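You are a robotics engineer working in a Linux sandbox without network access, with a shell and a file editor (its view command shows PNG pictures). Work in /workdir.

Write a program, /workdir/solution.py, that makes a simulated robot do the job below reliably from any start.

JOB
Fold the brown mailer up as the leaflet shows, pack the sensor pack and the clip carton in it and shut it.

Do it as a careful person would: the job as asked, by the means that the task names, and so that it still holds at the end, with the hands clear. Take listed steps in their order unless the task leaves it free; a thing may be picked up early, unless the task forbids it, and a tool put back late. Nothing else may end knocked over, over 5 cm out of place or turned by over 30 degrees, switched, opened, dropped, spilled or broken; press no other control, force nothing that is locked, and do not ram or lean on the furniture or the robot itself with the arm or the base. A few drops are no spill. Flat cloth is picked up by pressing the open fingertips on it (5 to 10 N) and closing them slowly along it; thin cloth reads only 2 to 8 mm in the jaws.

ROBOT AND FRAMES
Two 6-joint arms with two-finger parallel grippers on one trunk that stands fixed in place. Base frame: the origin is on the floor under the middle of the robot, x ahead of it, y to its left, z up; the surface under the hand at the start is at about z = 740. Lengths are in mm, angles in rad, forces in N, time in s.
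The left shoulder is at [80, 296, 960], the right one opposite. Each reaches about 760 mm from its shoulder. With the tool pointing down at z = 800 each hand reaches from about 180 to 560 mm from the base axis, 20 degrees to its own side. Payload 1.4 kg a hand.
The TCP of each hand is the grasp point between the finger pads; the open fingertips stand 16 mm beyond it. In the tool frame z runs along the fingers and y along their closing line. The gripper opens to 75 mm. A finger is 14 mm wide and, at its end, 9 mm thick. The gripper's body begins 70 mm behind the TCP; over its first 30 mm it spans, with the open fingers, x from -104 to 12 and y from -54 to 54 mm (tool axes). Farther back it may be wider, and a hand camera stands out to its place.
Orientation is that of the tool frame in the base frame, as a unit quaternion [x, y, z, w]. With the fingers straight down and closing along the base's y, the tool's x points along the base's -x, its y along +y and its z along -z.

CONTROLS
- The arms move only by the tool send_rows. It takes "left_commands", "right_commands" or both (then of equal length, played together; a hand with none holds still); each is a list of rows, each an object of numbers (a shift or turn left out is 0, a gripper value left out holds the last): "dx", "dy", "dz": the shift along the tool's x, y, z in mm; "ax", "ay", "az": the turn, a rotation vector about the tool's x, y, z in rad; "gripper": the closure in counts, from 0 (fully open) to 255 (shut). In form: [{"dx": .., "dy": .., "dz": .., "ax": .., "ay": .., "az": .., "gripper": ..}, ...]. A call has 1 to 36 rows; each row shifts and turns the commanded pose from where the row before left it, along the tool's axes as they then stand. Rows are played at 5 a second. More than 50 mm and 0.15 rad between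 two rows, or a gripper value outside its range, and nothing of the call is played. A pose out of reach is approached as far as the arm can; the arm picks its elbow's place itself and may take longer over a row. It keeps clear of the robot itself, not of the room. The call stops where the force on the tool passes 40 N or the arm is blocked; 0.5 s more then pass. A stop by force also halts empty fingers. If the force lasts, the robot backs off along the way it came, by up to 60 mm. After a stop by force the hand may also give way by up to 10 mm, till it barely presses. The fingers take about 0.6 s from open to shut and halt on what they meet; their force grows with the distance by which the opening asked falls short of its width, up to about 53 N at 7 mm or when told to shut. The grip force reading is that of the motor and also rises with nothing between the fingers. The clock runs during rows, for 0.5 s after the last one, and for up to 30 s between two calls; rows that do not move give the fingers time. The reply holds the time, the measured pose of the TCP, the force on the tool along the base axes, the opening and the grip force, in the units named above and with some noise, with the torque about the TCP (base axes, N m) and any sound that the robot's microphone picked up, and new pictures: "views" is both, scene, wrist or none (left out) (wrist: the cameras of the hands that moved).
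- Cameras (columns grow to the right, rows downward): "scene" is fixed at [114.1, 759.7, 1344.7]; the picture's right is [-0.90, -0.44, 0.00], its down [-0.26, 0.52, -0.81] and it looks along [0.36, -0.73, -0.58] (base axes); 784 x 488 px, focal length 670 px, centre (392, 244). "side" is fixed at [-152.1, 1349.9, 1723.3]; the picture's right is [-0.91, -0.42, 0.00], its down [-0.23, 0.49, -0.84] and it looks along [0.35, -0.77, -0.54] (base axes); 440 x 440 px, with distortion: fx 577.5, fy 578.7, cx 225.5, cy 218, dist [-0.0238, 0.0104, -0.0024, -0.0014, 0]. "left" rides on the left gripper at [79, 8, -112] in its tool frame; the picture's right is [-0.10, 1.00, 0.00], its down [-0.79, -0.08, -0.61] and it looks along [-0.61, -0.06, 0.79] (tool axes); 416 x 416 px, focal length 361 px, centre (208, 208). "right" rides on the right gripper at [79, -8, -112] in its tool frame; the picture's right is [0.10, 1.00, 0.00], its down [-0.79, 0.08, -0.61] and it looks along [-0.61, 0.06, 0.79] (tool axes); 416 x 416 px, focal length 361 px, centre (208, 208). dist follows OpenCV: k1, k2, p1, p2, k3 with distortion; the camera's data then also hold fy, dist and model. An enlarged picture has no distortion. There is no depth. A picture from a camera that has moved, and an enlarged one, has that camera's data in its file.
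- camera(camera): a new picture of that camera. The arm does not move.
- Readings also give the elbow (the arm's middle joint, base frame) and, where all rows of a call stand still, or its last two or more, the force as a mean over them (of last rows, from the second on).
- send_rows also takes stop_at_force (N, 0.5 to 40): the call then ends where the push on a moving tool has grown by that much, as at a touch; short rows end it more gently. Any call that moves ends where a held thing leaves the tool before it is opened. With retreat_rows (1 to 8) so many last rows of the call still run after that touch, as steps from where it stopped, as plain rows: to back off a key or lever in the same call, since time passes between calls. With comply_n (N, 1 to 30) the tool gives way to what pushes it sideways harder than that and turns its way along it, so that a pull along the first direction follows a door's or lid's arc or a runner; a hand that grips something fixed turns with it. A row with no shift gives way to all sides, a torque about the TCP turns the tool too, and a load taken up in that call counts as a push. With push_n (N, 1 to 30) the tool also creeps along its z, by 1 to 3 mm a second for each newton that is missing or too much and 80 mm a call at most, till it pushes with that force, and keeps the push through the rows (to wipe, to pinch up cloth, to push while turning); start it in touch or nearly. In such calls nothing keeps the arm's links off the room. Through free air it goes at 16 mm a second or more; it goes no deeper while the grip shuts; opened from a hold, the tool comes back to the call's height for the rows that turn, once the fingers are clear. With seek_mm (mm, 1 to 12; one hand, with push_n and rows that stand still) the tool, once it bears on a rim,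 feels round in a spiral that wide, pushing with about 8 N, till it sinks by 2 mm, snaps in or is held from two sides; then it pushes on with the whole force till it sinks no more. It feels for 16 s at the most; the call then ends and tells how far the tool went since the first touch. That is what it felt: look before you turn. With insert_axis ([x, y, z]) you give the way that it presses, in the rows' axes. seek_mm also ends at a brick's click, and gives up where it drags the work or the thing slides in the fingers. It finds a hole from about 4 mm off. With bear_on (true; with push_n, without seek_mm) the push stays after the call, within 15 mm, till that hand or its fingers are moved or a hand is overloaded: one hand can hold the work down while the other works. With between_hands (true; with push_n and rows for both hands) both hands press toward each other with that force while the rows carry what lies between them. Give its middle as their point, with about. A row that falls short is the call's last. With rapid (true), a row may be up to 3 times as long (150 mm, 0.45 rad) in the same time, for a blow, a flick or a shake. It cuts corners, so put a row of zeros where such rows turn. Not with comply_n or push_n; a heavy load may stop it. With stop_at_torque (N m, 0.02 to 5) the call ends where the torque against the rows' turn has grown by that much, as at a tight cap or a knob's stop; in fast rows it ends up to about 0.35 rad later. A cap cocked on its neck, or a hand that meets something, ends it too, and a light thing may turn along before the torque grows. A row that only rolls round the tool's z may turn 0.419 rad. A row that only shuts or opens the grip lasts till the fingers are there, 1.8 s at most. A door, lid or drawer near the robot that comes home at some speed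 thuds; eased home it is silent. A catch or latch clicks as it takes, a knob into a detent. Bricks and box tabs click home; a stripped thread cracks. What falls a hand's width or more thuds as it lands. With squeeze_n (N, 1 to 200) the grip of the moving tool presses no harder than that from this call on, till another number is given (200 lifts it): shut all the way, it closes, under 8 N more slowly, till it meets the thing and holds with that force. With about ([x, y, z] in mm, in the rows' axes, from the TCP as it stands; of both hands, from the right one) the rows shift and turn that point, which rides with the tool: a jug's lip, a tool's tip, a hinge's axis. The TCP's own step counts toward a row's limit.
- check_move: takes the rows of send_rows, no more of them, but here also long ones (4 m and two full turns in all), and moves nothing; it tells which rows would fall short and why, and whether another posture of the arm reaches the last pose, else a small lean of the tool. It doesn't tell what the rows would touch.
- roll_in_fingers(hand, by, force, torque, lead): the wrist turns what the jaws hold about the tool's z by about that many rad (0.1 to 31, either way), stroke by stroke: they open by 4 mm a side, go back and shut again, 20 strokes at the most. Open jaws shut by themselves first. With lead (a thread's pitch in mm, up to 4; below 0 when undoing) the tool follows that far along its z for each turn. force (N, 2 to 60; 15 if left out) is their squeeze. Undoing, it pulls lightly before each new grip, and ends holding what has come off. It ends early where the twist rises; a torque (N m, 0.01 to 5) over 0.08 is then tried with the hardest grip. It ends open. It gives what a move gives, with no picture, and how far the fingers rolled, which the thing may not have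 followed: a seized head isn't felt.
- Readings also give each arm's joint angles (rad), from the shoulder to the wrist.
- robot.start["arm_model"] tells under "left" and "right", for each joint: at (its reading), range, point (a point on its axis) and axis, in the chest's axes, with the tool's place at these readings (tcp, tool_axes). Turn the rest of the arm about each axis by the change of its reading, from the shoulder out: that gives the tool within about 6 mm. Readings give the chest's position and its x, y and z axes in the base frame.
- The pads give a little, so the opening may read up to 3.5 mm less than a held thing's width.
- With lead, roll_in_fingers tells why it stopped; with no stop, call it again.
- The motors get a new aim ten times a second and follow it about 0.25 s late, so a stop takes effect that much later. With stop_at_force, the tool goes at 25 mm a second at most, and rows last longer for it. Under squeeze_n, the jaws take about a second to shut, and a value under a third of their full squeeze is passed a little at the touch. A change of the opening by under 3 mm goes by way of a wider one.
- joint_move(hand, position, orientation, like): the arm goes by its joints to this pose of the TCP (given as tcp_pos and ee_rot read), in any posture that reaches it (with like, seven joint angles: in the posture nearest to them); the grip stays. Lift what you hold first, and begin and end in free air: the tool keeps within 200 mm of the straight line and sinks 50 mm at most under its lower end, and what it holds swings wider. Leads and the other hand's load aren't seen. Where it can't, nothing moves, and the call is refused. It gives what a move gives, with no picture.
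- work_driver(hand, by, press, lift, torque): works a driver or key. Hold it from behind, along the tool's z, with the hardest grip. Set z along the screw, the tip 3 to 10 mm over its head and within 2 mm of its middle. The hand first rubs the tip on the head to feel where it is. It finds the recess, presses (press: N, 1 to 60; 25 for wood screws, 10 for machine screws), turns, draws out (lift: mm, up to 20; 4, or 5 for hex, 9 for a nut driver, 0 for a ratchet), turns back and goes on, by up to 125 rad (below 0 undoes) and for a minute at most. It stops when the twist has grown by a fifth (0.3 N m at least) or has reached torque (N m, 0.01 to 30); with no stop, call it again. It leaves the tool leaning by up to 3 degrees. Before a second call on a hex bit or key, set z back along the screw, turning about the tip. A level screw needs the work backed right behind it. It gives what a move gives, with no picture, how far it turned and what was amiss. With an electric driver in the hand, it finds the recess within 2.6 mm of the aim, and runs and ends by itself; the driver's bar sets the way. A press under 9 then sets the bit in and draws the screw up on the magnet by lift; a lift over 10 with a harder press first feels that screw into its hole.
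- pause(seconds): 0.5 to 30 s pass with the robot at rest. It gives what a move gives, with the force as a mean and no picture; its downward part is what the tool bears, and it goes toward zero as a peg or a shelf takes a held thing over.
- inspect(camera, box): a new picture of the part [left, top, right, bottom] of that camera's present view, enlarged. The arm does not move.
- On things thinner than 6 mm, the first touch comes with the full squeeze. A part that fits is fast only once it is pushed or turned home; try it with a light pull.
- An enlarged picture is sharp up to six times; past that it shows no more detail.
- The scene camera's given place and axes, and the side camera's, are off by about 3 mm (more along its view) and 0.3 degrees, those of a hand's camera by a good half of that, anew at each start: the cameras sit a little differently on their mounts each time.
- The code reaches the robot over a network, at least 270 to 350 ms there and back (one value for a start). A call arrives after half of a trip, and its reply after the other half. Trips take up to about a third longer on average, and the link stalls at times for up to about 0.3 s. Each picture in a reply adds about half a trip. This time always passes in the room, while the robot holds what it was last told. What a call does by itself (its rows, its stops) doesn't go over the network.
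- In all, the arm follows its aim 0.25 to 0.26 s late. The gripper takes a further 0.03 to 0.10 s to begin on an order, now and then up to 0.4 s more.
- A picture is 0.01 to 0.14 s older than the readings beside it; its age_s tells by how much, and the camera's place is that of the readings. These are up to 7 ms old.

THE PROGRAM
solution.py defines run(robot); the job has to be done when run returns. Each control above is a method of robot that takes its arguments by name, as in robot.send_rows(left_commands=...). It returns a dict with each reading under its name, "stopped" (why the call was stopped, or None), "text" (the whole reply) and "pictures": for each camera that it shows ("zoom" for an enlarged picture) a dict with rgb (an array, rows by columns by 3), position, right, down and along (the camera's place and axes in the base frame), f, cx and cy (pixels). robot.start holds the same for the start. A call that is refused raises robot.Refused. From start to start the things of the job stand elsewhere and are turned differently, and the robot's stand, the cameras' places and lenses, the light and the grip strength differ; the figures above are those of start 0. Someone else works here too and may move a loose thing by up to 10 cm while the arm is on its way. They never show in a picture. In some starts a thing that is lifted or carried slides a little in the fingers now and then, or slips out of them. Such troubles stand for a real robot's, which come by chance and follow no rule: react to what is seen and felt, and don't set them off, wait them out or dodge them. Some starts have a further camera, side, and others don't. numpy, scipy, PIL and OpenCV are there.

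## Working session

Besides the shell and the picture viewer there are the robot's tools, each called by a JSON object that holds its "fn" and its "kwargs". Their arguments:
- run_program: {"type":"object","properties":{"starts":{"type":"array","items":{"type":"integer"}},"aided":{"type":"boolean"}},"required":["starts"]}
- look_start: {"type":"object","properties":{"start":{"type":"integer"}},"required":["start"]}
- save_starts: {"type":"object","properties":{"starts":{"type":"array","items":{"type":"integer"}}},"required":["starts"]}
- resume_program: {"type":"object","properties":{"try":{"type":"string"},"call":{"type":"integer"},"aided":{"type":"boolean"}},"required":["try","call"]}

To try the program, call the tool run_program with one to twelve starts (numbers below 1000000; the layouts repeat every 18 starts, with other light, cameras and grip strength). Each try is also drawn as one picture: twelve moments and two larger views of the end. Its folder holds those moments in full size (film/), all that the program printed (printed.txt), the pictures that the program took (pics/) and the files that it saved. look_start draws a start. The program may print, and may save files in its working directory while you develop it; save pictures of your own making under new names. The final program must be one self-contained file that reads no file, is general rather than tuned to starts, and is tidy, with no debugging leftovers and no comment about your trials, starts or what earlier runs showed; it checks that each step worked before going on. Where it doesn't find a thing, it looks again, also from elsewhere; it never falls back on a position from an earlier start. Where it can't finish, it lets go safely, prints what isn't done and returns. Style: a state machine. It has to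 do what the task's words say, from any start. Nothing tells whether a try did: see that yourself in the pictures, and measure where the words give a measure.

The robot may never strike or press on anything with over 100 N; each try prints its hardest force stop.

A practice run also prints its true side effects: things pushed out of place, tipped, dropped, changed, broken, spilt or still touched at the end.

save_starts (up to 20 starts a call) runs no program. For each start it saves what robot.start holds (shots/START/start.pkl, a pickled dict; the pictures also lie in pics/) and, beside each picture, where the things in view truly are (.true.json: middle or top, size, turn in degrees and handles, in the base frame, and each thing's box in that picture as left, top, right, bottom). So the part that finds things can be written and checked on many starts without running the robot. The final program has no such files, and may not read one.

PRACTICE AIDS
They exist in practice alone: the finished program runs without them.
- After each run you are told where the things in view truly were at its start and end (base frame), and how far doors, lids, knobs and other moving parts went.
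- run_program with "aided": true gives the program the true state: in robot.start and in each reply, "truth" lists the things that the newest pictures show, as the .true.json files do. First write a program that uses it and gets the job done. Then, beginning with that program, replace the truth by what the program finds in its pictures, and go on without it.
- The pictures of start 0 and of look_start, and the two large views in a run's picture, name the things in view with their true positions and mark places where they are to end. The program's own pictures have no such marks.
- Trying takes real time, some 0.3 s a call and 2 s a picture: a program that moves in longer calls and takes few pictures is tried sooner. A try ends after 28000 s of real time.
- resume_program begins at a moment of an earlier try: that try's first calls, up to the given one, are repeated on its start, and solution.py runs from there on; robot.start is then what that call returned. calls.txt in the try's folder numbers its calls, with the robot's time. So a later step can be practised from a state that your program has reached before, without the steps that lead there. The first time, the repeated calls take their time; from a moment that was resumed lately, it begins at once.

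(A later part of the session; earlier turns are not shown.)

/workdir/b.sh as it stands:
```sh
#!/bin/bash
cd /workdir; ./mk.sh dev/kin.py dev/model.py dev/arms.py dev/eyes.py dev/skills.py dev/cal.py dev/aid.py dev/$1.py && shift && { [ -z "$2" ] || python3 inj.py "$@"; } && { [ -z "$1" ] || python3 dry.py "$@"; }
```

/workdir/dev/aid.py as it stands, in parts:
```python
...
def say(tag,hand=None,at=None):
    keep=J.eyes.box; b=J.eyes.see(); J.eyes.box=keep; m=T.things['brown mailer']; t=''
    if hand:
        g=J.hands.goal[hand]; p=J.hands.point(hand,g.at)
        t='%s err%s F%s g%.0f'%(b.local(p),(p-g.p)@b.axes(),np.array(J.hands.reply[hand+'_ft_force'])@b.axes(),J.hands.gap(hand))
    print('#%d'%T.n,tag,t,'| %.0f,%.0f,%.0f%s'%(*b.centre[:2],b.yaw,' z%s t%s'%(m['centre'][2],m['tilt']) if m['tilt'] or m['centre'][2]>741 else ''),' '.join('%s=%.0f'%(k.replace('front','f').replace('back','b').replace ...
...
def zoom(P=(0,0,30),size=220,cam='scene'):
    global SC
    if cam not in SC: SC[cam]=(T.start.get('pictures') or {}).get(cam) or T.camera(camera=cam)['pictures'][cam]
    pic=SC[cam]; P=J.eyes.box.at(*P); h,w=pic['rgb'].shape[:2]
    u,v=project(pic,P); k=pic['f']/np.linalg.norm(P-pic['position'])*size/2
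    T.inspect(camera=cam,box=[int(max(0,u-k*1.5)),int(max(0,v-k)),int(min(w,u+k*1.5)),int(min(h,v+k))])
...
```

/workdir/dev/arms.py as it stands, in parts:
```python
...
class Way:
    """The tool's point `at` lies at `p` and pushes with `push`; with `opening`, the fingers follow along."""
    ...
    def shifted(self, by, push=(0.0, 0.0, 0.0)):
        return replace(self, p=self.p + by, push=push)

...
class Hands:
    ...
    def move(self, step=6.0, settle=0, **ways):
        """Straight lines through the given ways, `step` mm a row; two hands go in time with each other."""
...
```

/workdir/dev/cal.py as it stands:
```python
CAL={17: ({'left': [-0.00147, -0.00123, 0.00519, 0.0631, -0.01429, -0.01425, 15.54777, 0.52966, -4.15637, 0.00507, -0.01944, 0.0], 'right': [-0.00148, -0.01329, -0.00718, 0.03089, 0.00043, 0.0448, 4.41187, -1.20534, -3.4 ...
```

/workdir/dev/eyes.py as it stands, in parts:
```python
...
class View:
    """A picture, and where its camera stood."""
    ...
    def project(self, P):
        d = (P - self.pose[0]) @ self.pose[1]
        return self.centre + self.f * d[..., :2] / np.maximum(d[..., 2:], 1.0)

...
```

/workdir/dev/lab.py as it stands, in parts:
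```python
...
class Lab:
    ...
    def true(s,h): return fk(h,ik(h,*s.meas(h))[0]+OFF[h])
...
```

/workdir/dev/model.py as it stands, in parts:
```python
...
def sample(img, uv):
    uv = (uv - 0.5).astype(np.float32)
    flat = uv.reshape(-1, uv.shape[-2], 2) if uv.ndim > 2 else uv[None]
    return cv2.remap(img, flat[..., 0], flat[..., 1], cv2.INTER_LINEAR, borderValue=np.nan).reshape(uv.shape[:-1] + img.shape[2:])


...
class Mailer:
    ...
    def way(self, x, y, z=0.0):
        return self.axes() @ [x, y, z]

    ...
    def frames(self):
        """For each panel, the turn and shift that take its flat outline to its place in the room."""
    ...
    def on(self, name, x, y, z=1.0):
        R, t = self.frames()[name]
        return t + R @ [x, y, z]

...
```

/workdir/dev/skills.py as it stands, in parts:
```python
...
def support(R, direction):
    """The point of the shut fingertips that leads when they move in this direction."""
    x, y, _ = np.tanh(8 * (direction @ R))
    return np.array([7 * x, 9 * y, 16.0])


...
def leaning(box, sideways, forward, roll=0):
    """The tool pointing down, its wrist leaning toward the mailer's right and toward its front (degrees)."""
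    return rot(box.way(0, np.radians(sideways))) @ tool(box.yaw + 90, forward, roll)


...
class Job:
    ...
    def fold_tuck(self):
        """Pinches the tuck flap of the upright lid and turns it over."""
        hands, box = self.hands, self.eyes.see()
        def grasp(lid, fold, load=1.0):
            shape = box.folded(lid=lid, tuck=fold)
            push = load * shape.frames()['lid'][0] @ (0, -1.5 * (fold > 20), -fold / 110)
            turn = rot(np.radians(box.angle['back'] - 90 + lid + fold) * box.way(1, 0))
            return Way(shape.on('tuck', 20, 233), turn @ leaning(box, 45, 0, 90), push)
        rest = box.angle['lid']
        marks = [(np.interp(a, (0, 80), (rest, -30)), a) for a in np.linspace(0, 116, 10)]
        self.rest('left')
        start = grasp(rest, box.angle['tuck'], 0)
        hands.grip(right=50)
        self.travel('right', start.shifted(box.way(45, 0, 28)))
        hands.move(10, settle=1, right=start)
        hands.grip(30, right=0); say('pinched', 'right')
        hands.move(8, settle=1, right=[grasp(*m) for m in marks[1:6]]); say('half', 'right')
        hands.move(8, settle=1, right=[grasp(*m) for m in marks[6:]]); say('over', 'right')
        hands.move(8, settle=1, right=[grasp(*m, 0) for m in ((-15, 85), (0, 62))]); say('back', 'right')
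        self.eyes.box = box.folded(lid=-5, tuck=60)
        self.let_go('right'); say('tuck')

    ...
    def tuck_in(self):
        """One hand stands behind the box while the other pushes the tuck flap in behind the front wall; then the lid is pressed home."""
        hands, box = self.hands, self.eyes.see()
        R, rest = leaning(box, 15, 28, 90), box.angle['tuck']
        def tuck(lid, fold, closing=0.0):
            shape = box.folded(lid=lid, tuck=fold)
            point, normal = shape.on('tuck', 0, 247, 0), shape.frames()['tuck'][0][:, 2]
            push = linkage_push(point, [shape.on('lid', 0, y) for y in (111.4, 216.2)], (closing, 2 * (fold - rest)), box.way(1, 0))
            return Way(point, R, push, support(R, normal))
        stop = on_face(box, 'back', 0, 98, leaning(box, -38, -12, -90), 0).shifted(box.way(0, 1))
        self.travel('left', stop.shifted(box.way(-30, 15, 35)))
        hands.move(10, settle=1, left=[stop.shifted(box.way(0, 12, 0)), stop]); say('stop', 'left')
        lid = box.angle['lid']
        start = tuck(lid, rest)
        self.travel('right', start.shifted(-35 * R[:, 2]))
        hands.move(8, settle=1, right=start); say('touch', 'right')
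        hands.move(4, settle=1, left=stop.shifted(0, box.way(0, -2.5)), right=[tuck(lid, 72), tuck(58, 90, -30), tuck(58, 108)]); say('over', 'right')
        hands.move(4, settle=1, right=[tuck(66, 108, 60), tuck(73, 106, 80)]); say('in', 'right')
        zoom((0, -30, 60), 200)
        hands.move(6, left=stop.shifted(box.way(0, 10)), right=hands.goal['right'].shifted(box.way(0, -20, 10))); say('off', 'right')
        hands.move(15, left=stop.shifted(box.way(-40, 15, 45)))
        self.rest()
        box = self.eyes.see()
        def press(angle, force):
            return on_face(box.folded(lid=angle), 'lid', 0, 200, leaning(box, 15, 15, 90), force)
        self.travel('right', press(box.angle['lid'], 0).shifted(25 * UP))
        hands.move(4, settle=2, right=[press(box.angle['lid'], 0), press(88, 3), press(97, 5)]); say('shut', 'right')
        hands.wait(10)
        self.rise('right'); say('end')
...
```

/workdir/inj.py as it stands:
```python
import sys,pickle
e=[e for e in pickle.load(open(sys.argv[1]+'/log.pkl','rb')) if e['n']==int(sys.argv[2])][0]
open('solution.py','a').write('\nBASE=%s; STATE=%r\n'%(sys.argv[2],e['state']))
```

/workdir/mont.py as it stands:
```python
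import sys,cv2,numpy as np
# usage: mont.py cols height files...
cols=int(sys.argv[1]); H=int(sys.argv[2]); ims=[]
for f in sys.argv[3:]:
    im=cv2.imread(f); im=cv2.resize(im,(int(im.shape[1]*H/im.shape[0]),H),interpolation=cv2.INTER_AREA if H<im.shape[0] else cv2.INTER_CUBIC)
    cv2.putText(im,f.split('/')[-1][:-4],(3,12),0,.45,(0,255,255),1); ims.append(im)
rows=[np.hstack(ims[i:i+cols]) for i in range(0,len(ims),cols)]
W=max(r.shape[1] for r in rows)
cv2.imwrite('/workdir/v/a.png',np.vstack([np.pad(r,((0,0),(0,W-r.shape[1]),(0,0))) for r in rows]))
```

{"fn": "resume_program", "kwargs": {"try": "runs/051_start17", "call": 275, "aided": true}}

```text
start 17: the program ran to its end; ended at 917 s after 60 calls; force stops 0; side effects: none; picture: runs/055_start17/film.png
truly, at the start (base frame, mm): brown mailer middle [387.0, 68.0, 741.0], turned -149.0 degrees; sensor pack middle [382.0, 270.0, 748.0], turned -12.0 degrees; brown mailer inside top [389.0, 65.0, 742.0], turned -149.0 degrees; clip carton middle [284.0, -147.0, 748.0], turned -23.0 degrees; brown mailer front wall middle [344.0, 138.0, 741.0], turned to 0.0 degrees (shut 90.0, open 0.0); brown mailer right inner wall middle [236.0, -24.0, 741.0], turned to 0.0 degrees (shut 90.0, open 0.0); brown mailer right wall top middle [262.0, -8.0, 741.0], turned to 0.0 degrees (shut 90.0, open 0.0); brown mailer right front ear middle [254.0, 82.0, 741.0], turned to -0.0 degrees (shut 90.0, open 0.0); brown mailer right back ear middle [338.0, -56.0, 741.0], turned to 0.0 degrees (shut 90.0, open 0.0); brown mailer right outer wall middle [289.0, 8.0, 741.0], turned to -0.0 degrees (shut 90.0, open 0.0); brown mailer left front ear middle [436.0, 193.0, 741.0], turned to -0.0 degrees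 (shut 90.0, open 0.0); brown mailer right lid wing middle [389.0, -125.0, 741.0], turned to 0.0 degrees (shut 90.0, open 0.0); brown mailer back wall middle [430.0, -2.0, 741.0], turned to -0.0 degrees (shut 90.0, open 0.0); brown mailer left outer wall middle [485.0, 128.0, 741.0], turned to -0.0 degrees (shut 90.0, open 0.0); brown mailer lid middle [472.0, -72.0, 741.0], turned to -0.0 degrees (shut 90.0, open 0.0); brown mailer left wall top middle [512.0, 144.0, 741.0], turned to 0.0 degrees (shut 90.0, open 0.0)
truly, at the end (base frame, mm): brown mailer middle [422.0, -6.0, 741.0], turned -77.0 degrees; sensor pack middle [423.0, -3.0, 750.0], turned -78.0 degrees; brown mailer inside top [426.0, -5.0, 742.0], turned -77.0 degrees; clip carton middle [424.0, -3.0, 767.0], turned 102.0 degrees; brown mailer right front ear middle [410.0, -95.0, 770.0], turned to 89.4 degrees (shut 90.0, open 0.0); brown mailer right wall top middle [441.0, -88.0, 799.0], turned to 88.7 degrees (shut 90.0, open 0.0); brown mailer left wall top middle [403.0, 75.0, 799.0], turned to 91.1 degrees (shut 90.0, open 0.0); brown mailer right lid wing middle [441.0, -82.0, 802.0], turned to 88.3 degrees (shut 90.0, open 0.0); brown mailer left lid wing middle [406.0, 70.0, 802.0], turned to 88.1 degrees (shut 90.0, open 0.0); brown mailer left front ear middle [372.0, 68.0, 770.0], turned to 89.4 degrees (shut 90.0, open 0.0); brown mailer right outer wall middle [442.0, -90.0, 770.0], turned to 89.5 degrees (shut 90.0, open 0.0); brown mailer left outer wall middle [403.0, 78.0, 770.0], turned to 89.5 degrees (shut 90.0, open 0.0); brown mailer right inner wall middle [441.0, -85.0, 771.0], turned to 90.6 degrees (shut 90.0, open 0.0); brown mailer left inner wall middle [404.0, 73.0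, 770.0], turned to 88.5 degrees (shut 90.0, open 0.0); brown mailer tuck flap middle [364.0, -20.0, 852.0], turned to 7.1 degrees (shut 90.0, open 0.0); brown mailer front wall middle [368.0, -19.0, 770.0], turned to 85.6 degrees (shut 90.0, open 0.0)
truly, parts that move: brown mailer front wall turns from 90 (shut) to 0 (open) degrees: 0 at the start, 0 to 85.7 on the way, 85.6 at the end; brown mailer right inner wall turns from 90 (shut) to 0 (open) degrees: 0 at the start, 0 to 90.7 on the way, 90.6 at the end; brown mailer right wall top turns from 90 (shut) to 0 (open) degrees: 0 at the start, 0 to 88.9 on the way, 88.7 at the end; brown mailer right front ear turns from 90 (shut) to 0 (open) degrees: -0 at the start, -0 to 89.4 on the way, 89.4 at the end; brown mailer right back ear turns from 90 (shut) to 0 (open) degrees: 0 at the start, 0 to 89.4 on the way, 89.4 at the end; brown mailer right outer wall turns from 90 (shut) to 0 (open) degrees: -0 at the start, -0 to 89.5 on the way, 89.5 at the end; brown mailer left front ear turns from 90 (shut) to 0 (open) degrees: -0 at the start, -0 to 89.4 on the way, 89.4 at the end; brown mailer right lid wing turns from 90 (shut) to 0 (open) degrees: 0 at the start, 0 to 114.1 on the way, 88.3 at the end
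2.  -0.5  0.5] g0 | 405,1,-91 f=86 b=85 lid=41 wR=106 wL=107
#283 off  | 404,1,-90 f=86 b=85 lid=-5 wR=59 wL=59
#288 pinched [ 17.8  76.1 171.2] err[-1.2 -2.6 -7.3] F[ 2.  -6.7  0.4] g1 | 405,0,-90 f=86 b=85 lid=-6 wR=59 wL=59
#289 half [ 18.3  94.5 162.9] err[-0.7 -2.2 -0.3] F[-0.3  1.6  2. ] g1 | 409,0,-90 z751.0 t10 f=86 b=85 lid=-5 tuck=55 wR=59 wL=59
#290 over [ 18.6  98.1 153.8] err[-2.1  0.4  6.7] F[0.3 1.5 3.8] g1 | 408,0,-89 z753.0 t13 f=86 b=85 lid=-5 tuck=106 wR=59 wL=59
#291 back [ 18.9  49.9 167.4] err[-0.1 -0.6 -4.8] F[-0.3 -0.3 -1. ] g1 | 407,0,-90 f=86 b=85 lid=3 tuck=59 wR=59 wL=59
#295 tuck  | 407,0,-90 f=86 b=85 lid=3 tuck=55 wR=59 wL=59
#299 corner [-92.7  34.5 127.4] err[ 0.9 -1.5 -0.7] F[-0.2  0.7  1.2] g62 | 407,0,-90 f=86 b=85 lid=3 tuck=55 wR=59 wL=59
#300 2 [-72.3  26.4 128.2] err[ 1.2 -0.8  1. ] F[-1.   1.2 -0.4] g42 | 407,0,-90 f=86 b=85 lid=6 tuck=54 wR=100 wL=101
#301 4 [-65.4  -8.  102.7] err[3.1 2.9 4. ] F[-0.3  1.6 -0.6] g42 | 406,0,-90 f=86 b=85 lid=37 tuck=54 wR=112 wL=112
#302 5 [-64.3 -19.4  78.8] err[5.2 1.6 4. ] F[-1.5  0.7  0.2] g42 | 406,0,-90 f=86 b=85 lid=56 tuck=54 wR=111 wL=113
#305 free [-107.2  -19.7  115.2] err[1.2 1.3 1.5] F[-0.1  0.2  0.1] g0 | 406,0,-90 f=86 b=85 lid=56 tuck=54 wR=111 wL=88
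#307 lid [-29.2  -8.  101.6] err[-1.2 -3.5 -0.3] F[-0.3  1.9  1.5] g0 | 406,0,-90 f=86 b=85 lid=60 tuck=54 wR=114 wL=88
#310 free [108.6 -19.6 112.7] err[ 0.3  1.4 -1. ] F[ 0.2  0.5 -0.9] g0 | 406,0,-90 f=86 b=85 lid=60 tuck=54 wR=88 wL=88
#312 down [-29.2 -16.7  68.3] err[-1.2  1.5 -2.3] F[0.5 1.2 1.2] g0 | 406,0,-90 f=86 b=85 lid=87 tuck=51 wR=89 wL=88
#315 end  | 406,1,-90 f=86 b=86 lid=62 tuck=50 wR=88 wL=88
#318 stop [ 0.2 55.5 42.3] err[ 0.2 -4.5 -3. ] F[0.9 2.5 0.1] g0 | 405,1,-90 f=86 b=86 lid=62 tuck=50 wR=88 wL=88
#320 touch [ -0.9 -58.1 105.3] err[-0.9  1.1 -0.6] F[ 0.5 -1.1  0.6] g0 | 405,1,-90 f=86 b=86 lid=62 tuck=53 wR=88 wL=88
#321 over [ -0.7 -40.7  92.5] err[-0.1 -5.8  0.3] F[ 1.7 -7.7  3. ] g0 | 404,1,-89 z742.0 t1 f=86 b=85 lid=71 tuck=86 wR=88 wL=88
#322 in [ -5.  -50.2  70.3] err[-2.5 -7.9  3.7] F[ 0.1 -7.8  7.7] g0 | 405,0,-88 f=86 b=84 lid=84 tuck=62 wR=89 wL=88
#325 off [ -4.  -64.3  74.7] err[ 1.4 -0.  -1.9] F[ 0.   0.4 -0.6] g0 | 407,-1,-87 f=86 b=84 lid=78 tuck=57 wR=89 wL=88
tight right -16 -16 [ 300. -340.  930.]
#330 shut [ -2.5 -29.5  58.3] err[-2.5 -0.3  0.4] F[ 1.  -0.4  5.4] g0 | 422,-6,-77 f=86 b=84 lid=96 tuck=-7 wR=89 wL=89
#333 end  | 422,-6,-77 f=86 b=84 lid=70 tuck=7 wR=88 wL=88
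```

```bash
cd /workdir && python3 - <<'E'
s=open('dev/skills.py').read()
s=s.replace("(0, -1.5 * (fold > 20), -fold / 110)","(0, -3 * (fold > 20), -fold / 110)").replace("(rest, -30)), a) for a in np.linspace(0, 116, 10)","(rest, -18)), a) for a in np.linspace(0, 124, 10)").replace("((-15, 85), (0, 62))","((-10, 90), (0, 66))")
s=s.replace("R, rest = leaning(box, 15, 28, 90), box.angle['tuck']","R, rest = leaning(box, 25, 12, 90), box.angle['tuck']")
s=s.replace("""            point, normal = shape.on('tuck', 0, 247, 0), shape.frames()['tuck'][0][:, 2]
""","""            point = shape.on('tuck', 0, 252, 0)
""").replace("return Way(point, R, push, support(R, normal))\n        stop","return Way(point, R, push, support(R, box.way(0, 1, -1)))\n        stop")
s=s.replace("""hands.move(4, settle=1, left=stop.shifted(0, box.way(0, -2.5)), right=[tuck(lid, 72), tuck(58, 90, -30), tuck(58, 108)]); say('over', 'right')""",
"""hands.move(4, settle=1, left=stop.shifted(0, box.way(0, -1)), right=[tuck(lid - 2, 72)]); say('72', 'right')
        hands.move(4, settle=1, left=stop.shifted(0, box.way(0, -2.5)), right=[tuck(56, 90, -30), tuck(56, 108)]); say('over', 'right')""")
s=s.replace("""right=hands.goal['right'].shifted(box.way(0, -20, 10))); say('off', 'right')
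        hands.move(15, left=stop.shifted(box.way(-40, 15, 45)))""","""right=hands.goal['right'].shifted(box.way(0, -20, 10))); say('off', 'right')
        hands.move(15, left=stop.shifted(box.way(-40, 15, 45)), right=hands.goal['right'].shifted(box.way(20, -25, 70)))""")
open('dev/skills.py','w').write(s)
E
cat > dev/x14.py <<'E'
START=17
def exp():
    say('start')
    J.tuck_in(); zoom((0,0,40),220)
E
./b.sh x14 runs/055_start17 316; grep -n "" runs/055_start17/calls.txt | sed -n 312,320p
```

```text
dry ok
312:312 837.2 s send_rows
313:313 848.0 s pause
314:314 849.4 s send_rows
315:315 851.1 s send_rows
316:316 854.6 s send_rows
317:317 858.5 s send_rows
318:318 861.0 s send_rows
319:319 865.3 s send_rows
320:320 867.4 s send_rows
```

{"fn": "resume_program", "kwargs": {"try": "runs/055_start17", "call": 316, "aided": true}}

```text
start 17: the program ran to its end; ended at 913 s after 20 calls; force stops 0; side effects: none; picture: runs/056_start17/film.png
truly, at the start (base frame, mm): brown mailer middle [387.0, 68.0, 741.0], turned -149.0 degrees; sensor pack middle [382.0, 270.0, 748.0], turned -12.0 degrees; brown mailer inside top [389.0, 65.0, 742.0], turned -149.0 degrees; clip carton middle [284.0, -147.0, 748.0], turned -23.0 degrees; brown mailer front wall middle [344.0, 138.0, 741.0], turned to 0.0 degrees (shut 90.0, open 0.0); brown mailer right inner wall middle [236.0, -24.0, 741.0], turned to 0.0 degrees (shut 90.0, open 0.0); brown mailer right wall top middle [262.0, -8.0, 741.0], turned to 0.0 degrees (shut 90.0, open 0.0); brown mailer right front ear middle [254.0, 82.0, 741.0], turned to -0.0 degrees (shut 90.0, open 0.0); brown mailer right back ear middle [338.0, -56.0, 741.0], turned to 0.0 degrees (shut 90.0, open 0.0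); brown mailer right outer wall middle [289.0, 8.0, 741.0], turned to -0.0 degrees (shut 90.0, open 0.0); brown mailer left front ear middle [436.0, 193.0, 741.0], turned to -0.0 degrees (shut 90.0, open 0.0); brown mailer right lid wing middle [389.0, -125.0, 741.0], turned to 0.0 degrees (shut 90.0, open 0.0); brown mailer back wall middle [430.0, -2.0, 741.0], turned to -0.0 degrees (shut 90.0, open 0.0); brown mailer left outer wall middle [485.0, 128.0, 741.0], turned to -0.0 degrees (shut 90.0, open 0.0); brown mailer lid middle [472.0, -72.0, 741.0], turned to -0.0 degrees (shut 90.0, open 0.0); brown mailer left wall top middle [512.0, 144.0, 741.0], turned to 0.0 degrees (shut 90.0, open 0.0)
truly, at the end (base frame, mm): brown mailer middle [406.0, 1.0, 741.0], turned -90.0 degrees; sensor pack middle [408.0, 3.0, 750.0], turned -91.0 degrees; brown mailer inside top [410.0, 1.0, 742.0], turned -90.0 degrees; clip carton middle [409.0, 3.0, 767.0], turned 89.0 degrees; brown mailer left wall top middle [406.0, 85.0, 799.0], turned to 91.1 degrees (shut 90.0, open 0.0); brown mailer right wall top middle [406.0, -83.0, 799.0], turned to 88.7 degrees (shut 90.0, open 0.0); brown mailer left front ear middle [373.0, 84.0, 770.0], turned to 89.4 degrees (shut 90.0, open 0.0); brown mailer right front ear middle [374.0, -83.0, 770.0], turned to 89.4 degrees (shut 90.0, open 0.0); brown mailer left outer wall middle [406.0, 87.0, 770.0], turned to 89.5 degrees (shut 90.0, open 0.0); brown mailer right outer wall middle [406.0, -85.0, 770.0], turned to 89.5 degrees (shut 90.0, open 0.0); brown mailer left inner wall middle [406.0, 82.0, 770.0], turned to 88.5 degrees (shut 90.0, open 0.0); brown mailer left lid wing middle [411.0, 79.0, 775.0], turned to 88.6 degrees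 (shut 90.0, open 0.0); brown mailer right inner wall middle [406.0, -80.0, 771.0], turned to 90.6 degrees (shut 90.0, open 0.0); brown mailer right lid wing middle [411.0, -77.0, 775.0], turned to 89.0 degrees (shut 90.0, open 0.0); brown mailer left back ear middle [438.0, 85.0, 770.0], turned to 89.4 degrees (shut 90.0, open 0.0); brown mailer front wall middle [350.0, 1.0, 770.0], turned to 85.6 degrees (shut 90.0, open 0.0)
truly, parts that move: brown mailer front wall turns from 90 (shut) to 0 (open) degrees: 0 at the start, 0 to 85.7 on the way, 85.6 at the end; brown mailer right inner wall turns from 90 (shut) to 0 (open) degrees: 0 at the start, 0 to 90.7 on the way, 90.6 at the end; brown mailer right wall top turns from 90 (shut) to 0 (open) degrees: 0 at the start, 0 to 88.9 on the way, 88.7 at the end; brown mailer right front ear turns from 90 (shut) to 0 (open) degrees: -0 at the start, -0 to 89.4 on the way, 89.4 at the end; brown mailer right back ear turns from 90 (shut) to 0 (open) degrees: 0 at the start, 0 to 89.4 on the way, 89.4 at the end; brown mailer right outer wall turns from 90 (shut) to 0 (open) degrees: -0 at the start, -0 to 89.5 on the way, 89.5 at the end; brown mailer left front ear turns from 90 (shut) to 0 (open) degrees: -0 at the start, -0 to 89.4 on the way, 89.4 at the end; brown mailer right lid wing turns from 90 (shut) to 0 (open) degrees: 0 at the start, 0 to 114.5 on the way, 89 at the end
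#316 start  | 405,0,-90 f=86 b=86 lid=62 tuck=54 wR=88 wL=88
#318 stop [ 1.9 57.3 44. ] err[ 0.8 -2.7 -1.3] F[ 2.2  5.2 -1.3] g0 | 404,0,-89 f=86 b=86 lid=62 tuck=54 wR=88 wL=88
#320 touch [  3.  -66.5  98.2] err[ 4.1 -3.4 -3.8] F[ 1.4 -0.4  0.7] g0 | 404,0,-89 f=86 b=86 lid=62 tuck=58 wR=88 wL=88
#321 72 [  2.5 -56.6  94. ] err[ 2.5 -0.  -2.5] F[ 1.  -1.8  1. ] g0 | 404,0,-90 f=86 b=86 lid=61 tuck=73 wR=88 wL=88
#322 over [  3.2 -29.8  91.4] err[0.6 5.6 0.6] F[ 0.7 -2.2  0.6] g0 | 403,2,-91 f=86 b=86 lid=54 tuck=119 wR=88 wL=88
#323 in [  3.4 -44.3  60.7] err[ 0.7 -1.5 -0.9] F[ 0.  -2.   1.5] g0 | 404,2,-91 f=86 b=85 lid=73 tuck=107 wR=88 wL=88
#326 off [  2.7 -64.8  68.7] err[ 1.7  0.1 -2.9] F[-0.3  1.3 -0.6] g0 | 406,1,-90 f=86 b=85 lid=73 tuck=94 wR=88 wL=88
#331 shut [  2.  -31.3  55.1] err[ 2.  -0.9 -0.9] F[-0.7  0.1  8.9] g0 | 406,1,-90 f=86 b=85 lid=97 tuck=82 wR=89 wL=89
#334 end  | 406,1,-90 f=86 b=85 lid=97 tuck=82 wR=89 wL=89
```

```bash
cd /workdir
ls runs/056_start17/pics; python3 mont.py 2 420 runs/056_start17/pics/*zoom.png; cp -r dev dev_bak_056
```

```text
389_scene.json
389_scene.png
390_zoom.json
390_zoom.png
401_zoom.json
401_zoom.png
```

View /workdir/v/a.png

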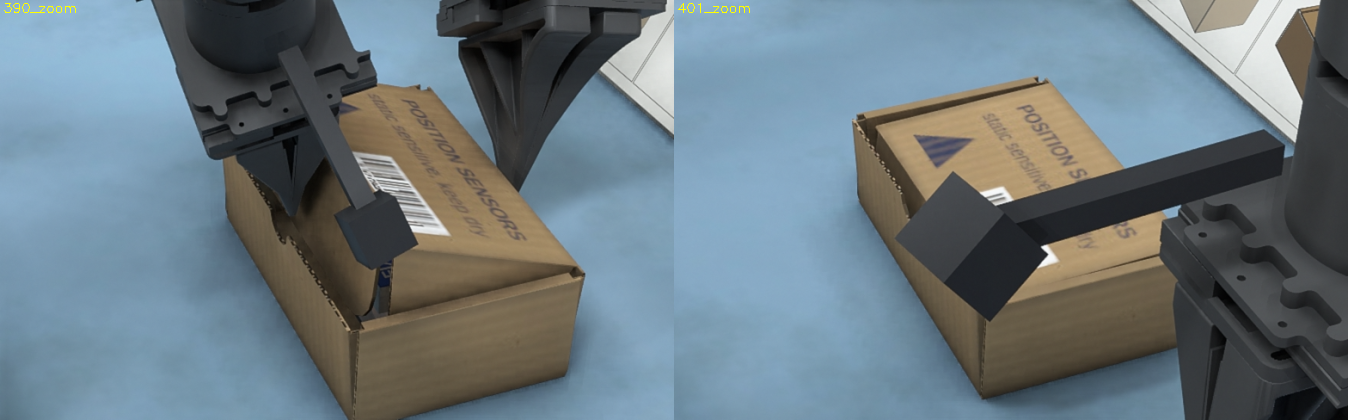

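{"fn": "save_starts", "kwargs": {"starts": [19,26,29,34]}}

```text
shots/19: start.pkl, pics/000_scene.true.json, pics/000_right.true.json, pics/000_left.true.json, pics/000_side.true.json
shots/26: start.pkl, pics/000_scene.true.json, pics/000_right.true.json, pics/000_left.true.json, pics/000_side.true.json
shots/29: start.pkl, pics/000_scene.true.json, pics/000_right.true.json, pics/000_left.true.json, pics/000_side.true.json
shots/34: start.pkl, pics/000_scene.true.json, pics/000_right.true.json, pics/000_left.true.json, pics/000_side.true.json
```

```bash
cd /workdir && cat dev/eyes.py; cat dev/x3.py dev/x6.py dev/x2.py
```

```text
LENS = np.array([79.0, 0.0, -112.0])
GAZE = unit([-0.5, 0.0, 0.86])
NUDGE_SIGMA = np.r_[[1.0] * 3, [np.radians(0.2)] * 3]
ARM_SIGMA = np.r_[np.radians([0.6, 1.2, 0.8, 3, 2, 3]), 15, 6, 4, np.radians([0.5, 1.0, 0.01])]
MOUNT_SIGMA = np.r_[[2.0] * 3, [np.radians(0.2)] * 3]
STAND_SIGMA = np.r_[[4.0] * 3, [np.radians(0.35)] * 3]


def nudged(pose, by):
    c, R = pose
    return c + R @ by[:3], R @ rot(by[3:])


class View:
    """A picture, and where its camera stood."""

    def __init__(self, name, pic, hands):
        self.name, self.rgb = name, np.asarray(pic['rgb'])
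        self.f, self.centre = np.array([pic['f'], pic.get('fy', pic['f'])]), np.array([pic['cx'], pic['cy']])
        if pic.get('dist') is not None:
            K = np.array([[self.f[0], 0, self.centre[0]], [0, self.f[1], self.centre[1]], [0, 0, 1]])
            self.rgb = cv2.undistort(self.rgb, K, np.array(pic['dist'], float))
        self.warmth = warmth(self.rgb)
        self.given = self.pose = cam_pose(pic)
        self.nudge = np.zeros(6)
        if name in SIDE:
            p, R = hands.reading(name)
            self.q, self.given = hands.joints(name), (R.T @ (self.given[0] - p), R.T @ self.given[1])

    def place(self, offsets, mounts):
        c, R = nudged(self.given, mounts[self.name] + self.nudge)
        if self.name in SIDE:
            p, T = true_fk(self.name, self.q, offsets[self.name])
            c, R = p + T @ c, T @ R
        self.pose = c, R

    def project(self, P):
        d = (P - self.pose[0]) @ self.pose[1]
        return self.centre + self.f * d[..., :2] / np.maximum(d[..., 2:], 1.0)

    def slope(self, P, n):
        """How far the picture of P moves along n, for each mm that P moves."""
        d = (P - self.pose[0]) @ self.pose[1]
        g = n * self.f / d[:, 2:]
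        return np.c_[g, -(g * d[:, :2]).sum(1) / d[:, 2]] @ self.pose[1].T


def find_edges(warm, uv, normal, reach):
    """Along each normal, the nearest step from card to something cooler: its distance, and whether there is one."""
    t = np.arange(-reach - 3, reach + 3.01, 0.5)
    profile = sample(warm, uv[:, None] + t[None, :, None] * normal[:, None])
    t, step = t[6:-6], profile[:, 4:-8] - profile[:, 8:-4]
    step = np.where((profile[:, :-12] > 0.12) & (profile[:, 12:] < -0.02) & np.isfinite(step), step, 0) * (1 - 0.3 * (t / reach) ** 2)
    peak = step.max(1, keepdims=True)
    weight = np.where(np.abs(t - t[step.argmax(1), None]) <= 1.5, np.maximum(step - peak / 2, 0), 0)
    return (weight * t).sum(1) / (weight.sum(1) + 1e-9), peak[:, 0] > 0.08


def screws(P, g, points, axes):
    return np.einsum('nk,njk->nj', g, np.cross(axes, P[:, None] - points))


class Eyes:
    def __init__(self, robot, hands):
        self.robot, self.hands = robot, hands
        self.mounts = {name: np.zeros(6) for name in ('left', 'right', 'scene', 'side')}
        self.fixed = [name for name in ('scene', 'side') if name in robot.start['pictures']]
        self.box = Mailer()

    def fixed_views(self):
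        return [self.placed(name, self.robot.camera(camera=name)['pictures'][name]) for name in self.fixed]

    def hand_views(self, *hands):
        pictures = self.hands.picture(*hands)
        return [self.placed(h, pictures[h]) for h in hands]

    def placed(self, name, pic):
        view = View(name, pic, self.hands)
        view.place(self.hands.offset, self.mounts)
        return view

    def search_blank(self, views, cell=6.0):
        """The pose at which the flat blank's shape best fits the card seen on the table, and how well."""
        X, Y = np.meshgrid(np.arange(60, 800, cell), np.arange(-600, 600, cell), indexing='ij')
        warm = np.array([sample(v.warmth, v.project(np.stack([X, Y, 0 * X + TABLE_Z], -1))) for v in views])
        votes = (warm > 0.12).sum(0) - (warm < -0.04).sum(0)
        seen = np.clip(votes, -1, 1).astype(np.float32)
        found = []
        for yaw in range(0, 360, 4):
            shape = np.zeros((111, 111), np.uint8)
            for *_, outline in PANELS.values():
                cv2.fillPoly(shape, [np.round(outline @ rot_z(np.radians(yaw))[:2, :2].T / cell + 55).astype(np.int32)[:, ::-1].copy()], 1)
            kernel = 2.0 * shape - cv2.dilate(shape, np.ones((13, 13), np.uint8))
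            score = cv2.filter2D(seen, -1, kernel.astype(np.float32), borderType=cv2.BORDER_CONSTANT) / np.abs(kernel).sum()
            i = np.unravel_index(score.argmax(), score.shape)
            found.append((score[i], X[i], Y[i], yaw))
        score, x, y, yaw = max(found)
        return Mailer((x, y), yaw), score

    def outline(self, view, box):
        """Points of the card's outline in a view, and the outline's normals there."""
        frames, mask = box.frames(), np.zeros(view.warmth.shape, np.uint8)
        for name, (R, t) in frames.items():
            corners = view.project(t + np.c_[PANELS[name][3], np.ones(len(PANELS[name][3]))] @ R.T)
            cv2.fillPoly(mask, [np.round(16 * (corners - 0.5)).astype(np.int32)], 1, shift=4)
        P = np.vstack([t + RIMS[name][0] @ R.T for name, (R, t) in frames.items()])
        N = np.vstack([RIMS[name][1] @ R.T for name, (R, t) in frames.items()])
        T = np.vstack([np.cross(UP, RIMS[name][1]) @ R.T for name, (R, t) in frames.items()])
        uv = view.project(P)
        n = (view.project(P + T) - uv)[:, ::-1] * [1, -1]
        n *= np.sign(((view.project(P + N) - uv) * n).sum(1, keepdims=True)) / (np.linalg.norm(n, axis=1, keepdims=True) + 1e-9)
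        mask = mask.astype(np.float32)
        free = (sample(mask, uv + 3 * n) == 0) & (sample(mask, uv + 7 * n) == 0) & ((P - view.pose[0]) @ view.pose[1][:, 2] > 40)
        return P[free], uv[free], n[free], RIM_PANEL[free]

    def align(self, views, box, reaches, calibrate=False):
        """Moves the mailer's model, and with `calibrate` the arms' offsets and the cameras, till its outline fits the views."""
        offsets = dict(self.hands.offset)
        for reach in reaches:
            blocks = {'box': (np.zeros(3), np.array([100, 100, 1.0]))}
            blocks.update({i: (v.nudge, NUDGE_SIGMA * (1 if v.name in SIDE else 0.2)) for i, v in enumerate(views)})
            if calibrate:
                blocks.update({h + ' arm': (offsets[h], ARM_SIGMA) for h in SIDE})
                blocks.update({name: (m, MOUNT_SIGMA if name in SIDE else STAND_SIGMA) for name, m in self.mounts.items()})
            ends = np.cumsum([len(value) for value, _ in blocks.values()])
            span = {key: slice(end - len(blocks[key][0]), end) for key, end in zip(blocks, ends)}
            rows, misses, tried = [], [], 0
            for i, view in enumerate(views):
                P, uv, n, _ = self.outline(view, box)
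                if not len(P):
                    continue
                miss, hit = find_edges(view.warmth, uv, n, reach)
                tried += len(P)
                P, g = P[hit], view.slope(P[hit], n[hit])
                A = np.zeros((len(P), ends[-1]))
                A[:, span['box']] = np.c_[g[:, :2], screws(P, g, box.centre[None], UP[None])]
                A[:, span[i]] = -np.c_[g @ view.pose[1], screws(P, g, view.pose[0][None], view.pose[1].T)]
                if calibrate:
                    A[:, span[view.name]] = A[:, span[i]]
                    if view.name in SIDE:
                        pts, axes, _ = chain(view.name, view.q + offsets[view.name][:6])
                        pts += offsets[view.name][6:9]
                        A[:, span[view.name + ' arm']] = -np.c_[screws(P, g, pts[:6], axes), g, screws(P, g, pts[:1], np.eye(3))]
                rows.append(A)
                misses.append(miss[hit])
            if sum(map(len, misses)) < 30:
                return 0.0
            A, miss = np.vstack(rows), np.concatenate(misses)
            value, sigma = (np.concatenate(part) for part in zip(*blocks.values()))
            x, scale = np.zeros(len(value)), max(0.6, reach / 6)
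            for softness in (4, 2, 1, 1):
                w = 1 / (1 + ((A @ x - miss) / (scale * softness)) ** 2) / (1.5 * scale) ** 2
                x = np.linalg.solve((A.T * w) @ A + np.diag(sigma ** -2), (A.T * w) @ miss - value / sigma ** 2)
            box.centre = box.centre + np.r_[x[:2], 0]
            box.yaw = wrap(box.yaw + np.degrees(x[2]))
            if calibrate:
                offsets = {h: offsets[h] + x[span[h + ' arm']] for h in SIDE}
                self.mounts = {name: m + x[span[name]] for name, m in self.mounts.items()}
            for i, view in enumerate(views):
                view.nudge = view.nudge + x[span[i]]
                view.place(offsets, self.mounts)
        if calibrate:
            for hand in SIDE:
                self.hands.recalibrate(hand, offsets[hand])
        return (np.abs(A @ x - miss) < 1).sum() / tried


def looking_at(target, R, distance):
    """The pose in which the hand's camera looks at `target` from this far."""
    return Way(target - distance * R @ GAZE, R, at=LENS)


def calibration_ways(hand, box, count=10):
    """Poses that show the blank to the hand's camera, as unlike each other as can be."""
    options = []
    for k, (azimuth, tilt, roll) in enumerate(product(range(-150, 151, 30), (5, 25, 45), range(-135, 181, 45))):
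        R = tool(azimuth, tilt, roll)
        way = looking_at(box.at(0, 40), R, (230, 330)[k % 2])
        if (R @ GAZE)[2] < -0.55 and way.tcp()[2] > TABLE_Z + 85 and room(hand, way) > 35:
            options.append(way)
    q = np.array([ik(hand, w.tcp(), w.R)[0] for w in options])
    chosen = [int(np.linalg.norm(q - q.mean(0), axis=1).argmin())]
    while len(chosen) < min(count, len(options)):
        chosen.append(int(cdist(q, q[chosen]).min(1).argmax()))
    return [options[i] for i in sorted(chosen, key=lambda i: q[i, 5])]
START=17
def exp():
    H=J.hands; H.grip(left=0,right=0); J.rest()
    b=J.eyes.see()
    f=Flap(b,'front',-40)
    work=lambda roll:[f.edge(f.turn(-8,roll),0,12),f.edge(f.turn(-8,roll),50)]+f.arc(f.turn(35,roll),20,110,42)[::3]
    roll,sc=best((90,-90),lambda r:min(room('left',w) for w in work(r)))
    hold,sh=J.holding_way('right',[b.at(x,y,2) for y in (-10,0) for x in (0,30,60)],work(roll)); print(roll,sc,sh,hold.R[:,2])
    J.touch_down('right',hold,11); say('hold','right')
    J.pry('left',f,f.turn(-8,roll),52,3); say('rel')
    R=f.turn(35,roll); a=J.eyes.see().angle['front']; w=f.face(R,a,40,0)
    H.move(10,left=w.shifted(30*f.out+15*UP)); H.move(5,left=w.shifted(8*f.out))
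    H.move(4,settle=1,left=f.arc(R,a,100,40)); say('100','left')
    H.move(8,left=f.face(R,50,44,0).shifted(15*f.out)); say('rel')
    J.rise('right')
    R=f.turn(25,roll)
    hold,sh=J.holding_way('right',[b.at(x,y,2) for y in (35,45) for x in (0,30,60)],f.arc(R,100,160,44)[::3]); J.touch_down('right',hold,6)
    a=J.eyes.see().angle['front']
    H.move(5,left=f.face(f.turn(40,roll),a,46,0)); 
    H.move(5,settle=2,left=f.arc(f.turn(40,roll),a,90,46)+f.arc(R,100,160,46)[1:]); say(160,'left')
    H.move(8,settle=2,left=f.arc(R,160,75,46,0)); say('rel')
    J.rise('left'); J.rise('right'); J.rest(); say('end')
    g=Mailer((380,20),180)
    roll,sc=best((90,-90),lambda r:min(room('left',Way(m.at(0,-53,32),tool(m.yaw+r))) for m in (b,g)))
    J.carry('left',g,roll); J.rest(); say('end'); zoom()
START=17
def exp():
    H=J.hands; H.grip(left=0,right=0); J.rest()
    J.carry(Mailer((387,135),180)); fake((387,135),180)
    J.fold_back_wall(); fake(back=87,front=48); say('back')
    J.lean_lid_back(); fake(lid=-48); say('lid')
    J.fold_front_wall(); fake(front=88); say('end')
    J.carry(Mailer((420,0),-90)); fake((420,0),-90); say('A'); zoom((0,0,80),350)
START=-1
def exp():
    views=J.survey()
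    cal=({h:J.hands.offset[h].round(5).tolist() for h in SIDE},{k:v.round(5).tolist() for k,v in J.eyes.mounts.items()})
    print(*[J.hands.offset[h]*np.r_[[57.3]*6,1,1,1,[57.3]*3] for h in SIDE],'nudge',np.std([v.nudge for v in views],0)*[1,1,1,57,57,57])
    if type(T.r).__name__!='M': pickle.dump((cal,[vars(v) for v in views]),open('cal.pkl','wb'))
```

```bash
cd /workdir && python3 - <<'E'
import json,glob,pickle,numpy as np
for s in (1,19,8,26,11,29,16,34):
    d={}
    for f in glob.glob(f'shots/{s}/pics/*.true.json'):
        j=json.load(open(f)); j=j if isinstance(j,list) else j.get('things',j)
        for t in j: d[t['name']]=t
    st=pickle.load(open(f'shots/{s}/start.pkl','rb'))
    print(s,[(n[:6],d[n]['centre'],d[n]['yaw']) for n in ('brown mailer','sensor pack','clip carton') if n in d],np.round(st['pictures']['scene']['position']),list(st['pictures']),[n for n in d if 'mailer' not in n])
E
python3 mont.py 2 400 shots/1/pics/000_scene.png shots/8/pics/000_scene.png shots/11/pics/000_scene.png shots/13/pics/000_scene.png
```

```text
1 [('brown ', [537.0, -11.0, 741.0], 106.0), ('sensor', [510.0, 335.0, 748.0], 54.0), ('clip c', [343.0, -330.0, 748.0], 5.0)] [  66.  703. 1414.] ['scene', 'right', 'left', 'side'] ['sensor pack', 'clip carton']
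19 [('brown ', [537.0, -11.0, 741.0], 106.0), ('sensor', [510.0, 335.0, 748.0], 54.0), ('clip c', [343.0, -330.0, 748.0], 5.0)] [ 132. -662. 1459.] ['scene', 'right', 'left', 'side'] ['sensor pack', 'clip carton']
8 [('brown ', [467.0, 21.0, 741.0], 70.0), ('sensor', [490.0, 407.0, 748.0], -137.0), ('clip c', [410.0, -259.0, 748.0], -167.0)] [ 763. -857. 1684.] ['scene', 'right', 'left', 'side'] ['sensor pack', 'clip carton']
26 [('brown ', [467.0, 21.0, 741.0], 70.0), ('sensor', [490.0, 407.0, 748.0], -137.0), ('clip c', [410.0, -259.0, 748.0], -167.0)] [ 515.  779. 1529.] ['scene', 'right', 'left', 'side'] ['sensor pack', 'clip carton']
11 [('brown ', [470.0, 210.0, 741.0], 110.0), ('sensor', [510.0, 458.0, 748.0], 139.0), ('clip c', [485.0, -260.0, 748.0], -100.0)] [ 841. -521. 1542.] ['scene', 'right', 'left', 'side'] ['sensor pack', 'clip carton']
29 [('brown ', [470.0, 210.0, 741.0], 110.0), ('sensor', [510.0, 458.0, 748.0], 139.0), ('clip c', [485.0, -260.0, 748.0], -100.0)] [ 201. -490. 1678.] ['scene', 'right', 'left', 'side'] ['sensor pack', 'clip carton']
16 [('brown ', [325.0, 67.0, 741.0], -59.0), ('sensor', [532.0, 208.0, 750.0], -51.0), ('clip c', [479.0, -207.0, 748.0], -144.0)] [ 542. -642. 1589.] ['scene', 'right', 'left', 'side'] ['sensor pack', 'clip carton']
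34 [('brown ', [325.0, 67.0, 741.0], -59.0), ('sensor', [532.0, 208.0, 750.0], -51.0), ('clip c', [479.0, -207.0, 748.0], -144.0)] [   9. -520. 1640.] ['scene', 'right', 'left', 'side'] ['sensor pack', 'clip carton']
```

View /workdir/v/a.png

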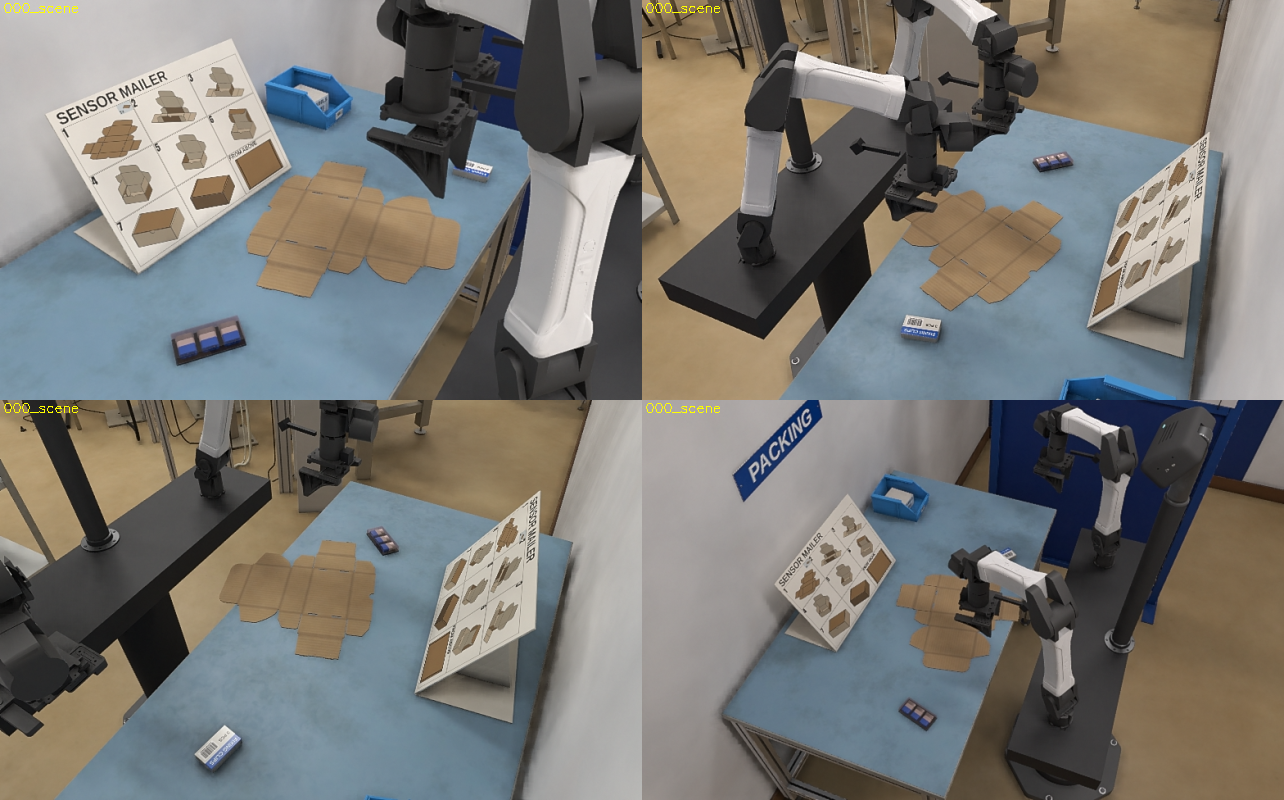

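```bash
cd /workdir && cat > top.py <<'E'
from off import *
import pickle,json,glob
def truth(s):
    d={}
    for f in glob.glob(f'shots/{s}/pics/*.true.json'):
        j=json.load(open(f)); j=j if isinstance(j,list) else j.get('things',j)
        for t in j: d[t['name']]=t
    return d
if __name__=='__main__':
  ims=[]
  for s in range(18):
    st=pickle.load(open(f'shots/{s}/start.pkl','rb'))
    v=View('scene',st['pictures']['scene'],None)
    X,Y=np.meshgrid(np.arange(850,130,-4.),np.arange(600,-600,-4.),indexing='ij')
    im=np.nan_to_num(sample(v.rgb.astype(np.float32),v.project(np.stack([X,Y,0*X+740],-1)))).astype(np.uint8)[...,::-1].copy()
    for x in (200,300,600,700): cv2.line(im,(0,(850-x)//4),(300,(850-x)//4),(0,0,255),1)
    cv2.putText(im,str(s),(3,14),0,.5,(0,255,255),2); ims.append(im)
  cv2.imwrite('v/a.png',np.vstack([np.hstack((ims+[0*ims[0]]*2)[i:i+5]) for i in range(0,20,5)]))
E
python3 top.py
```

```text
(no output)
```

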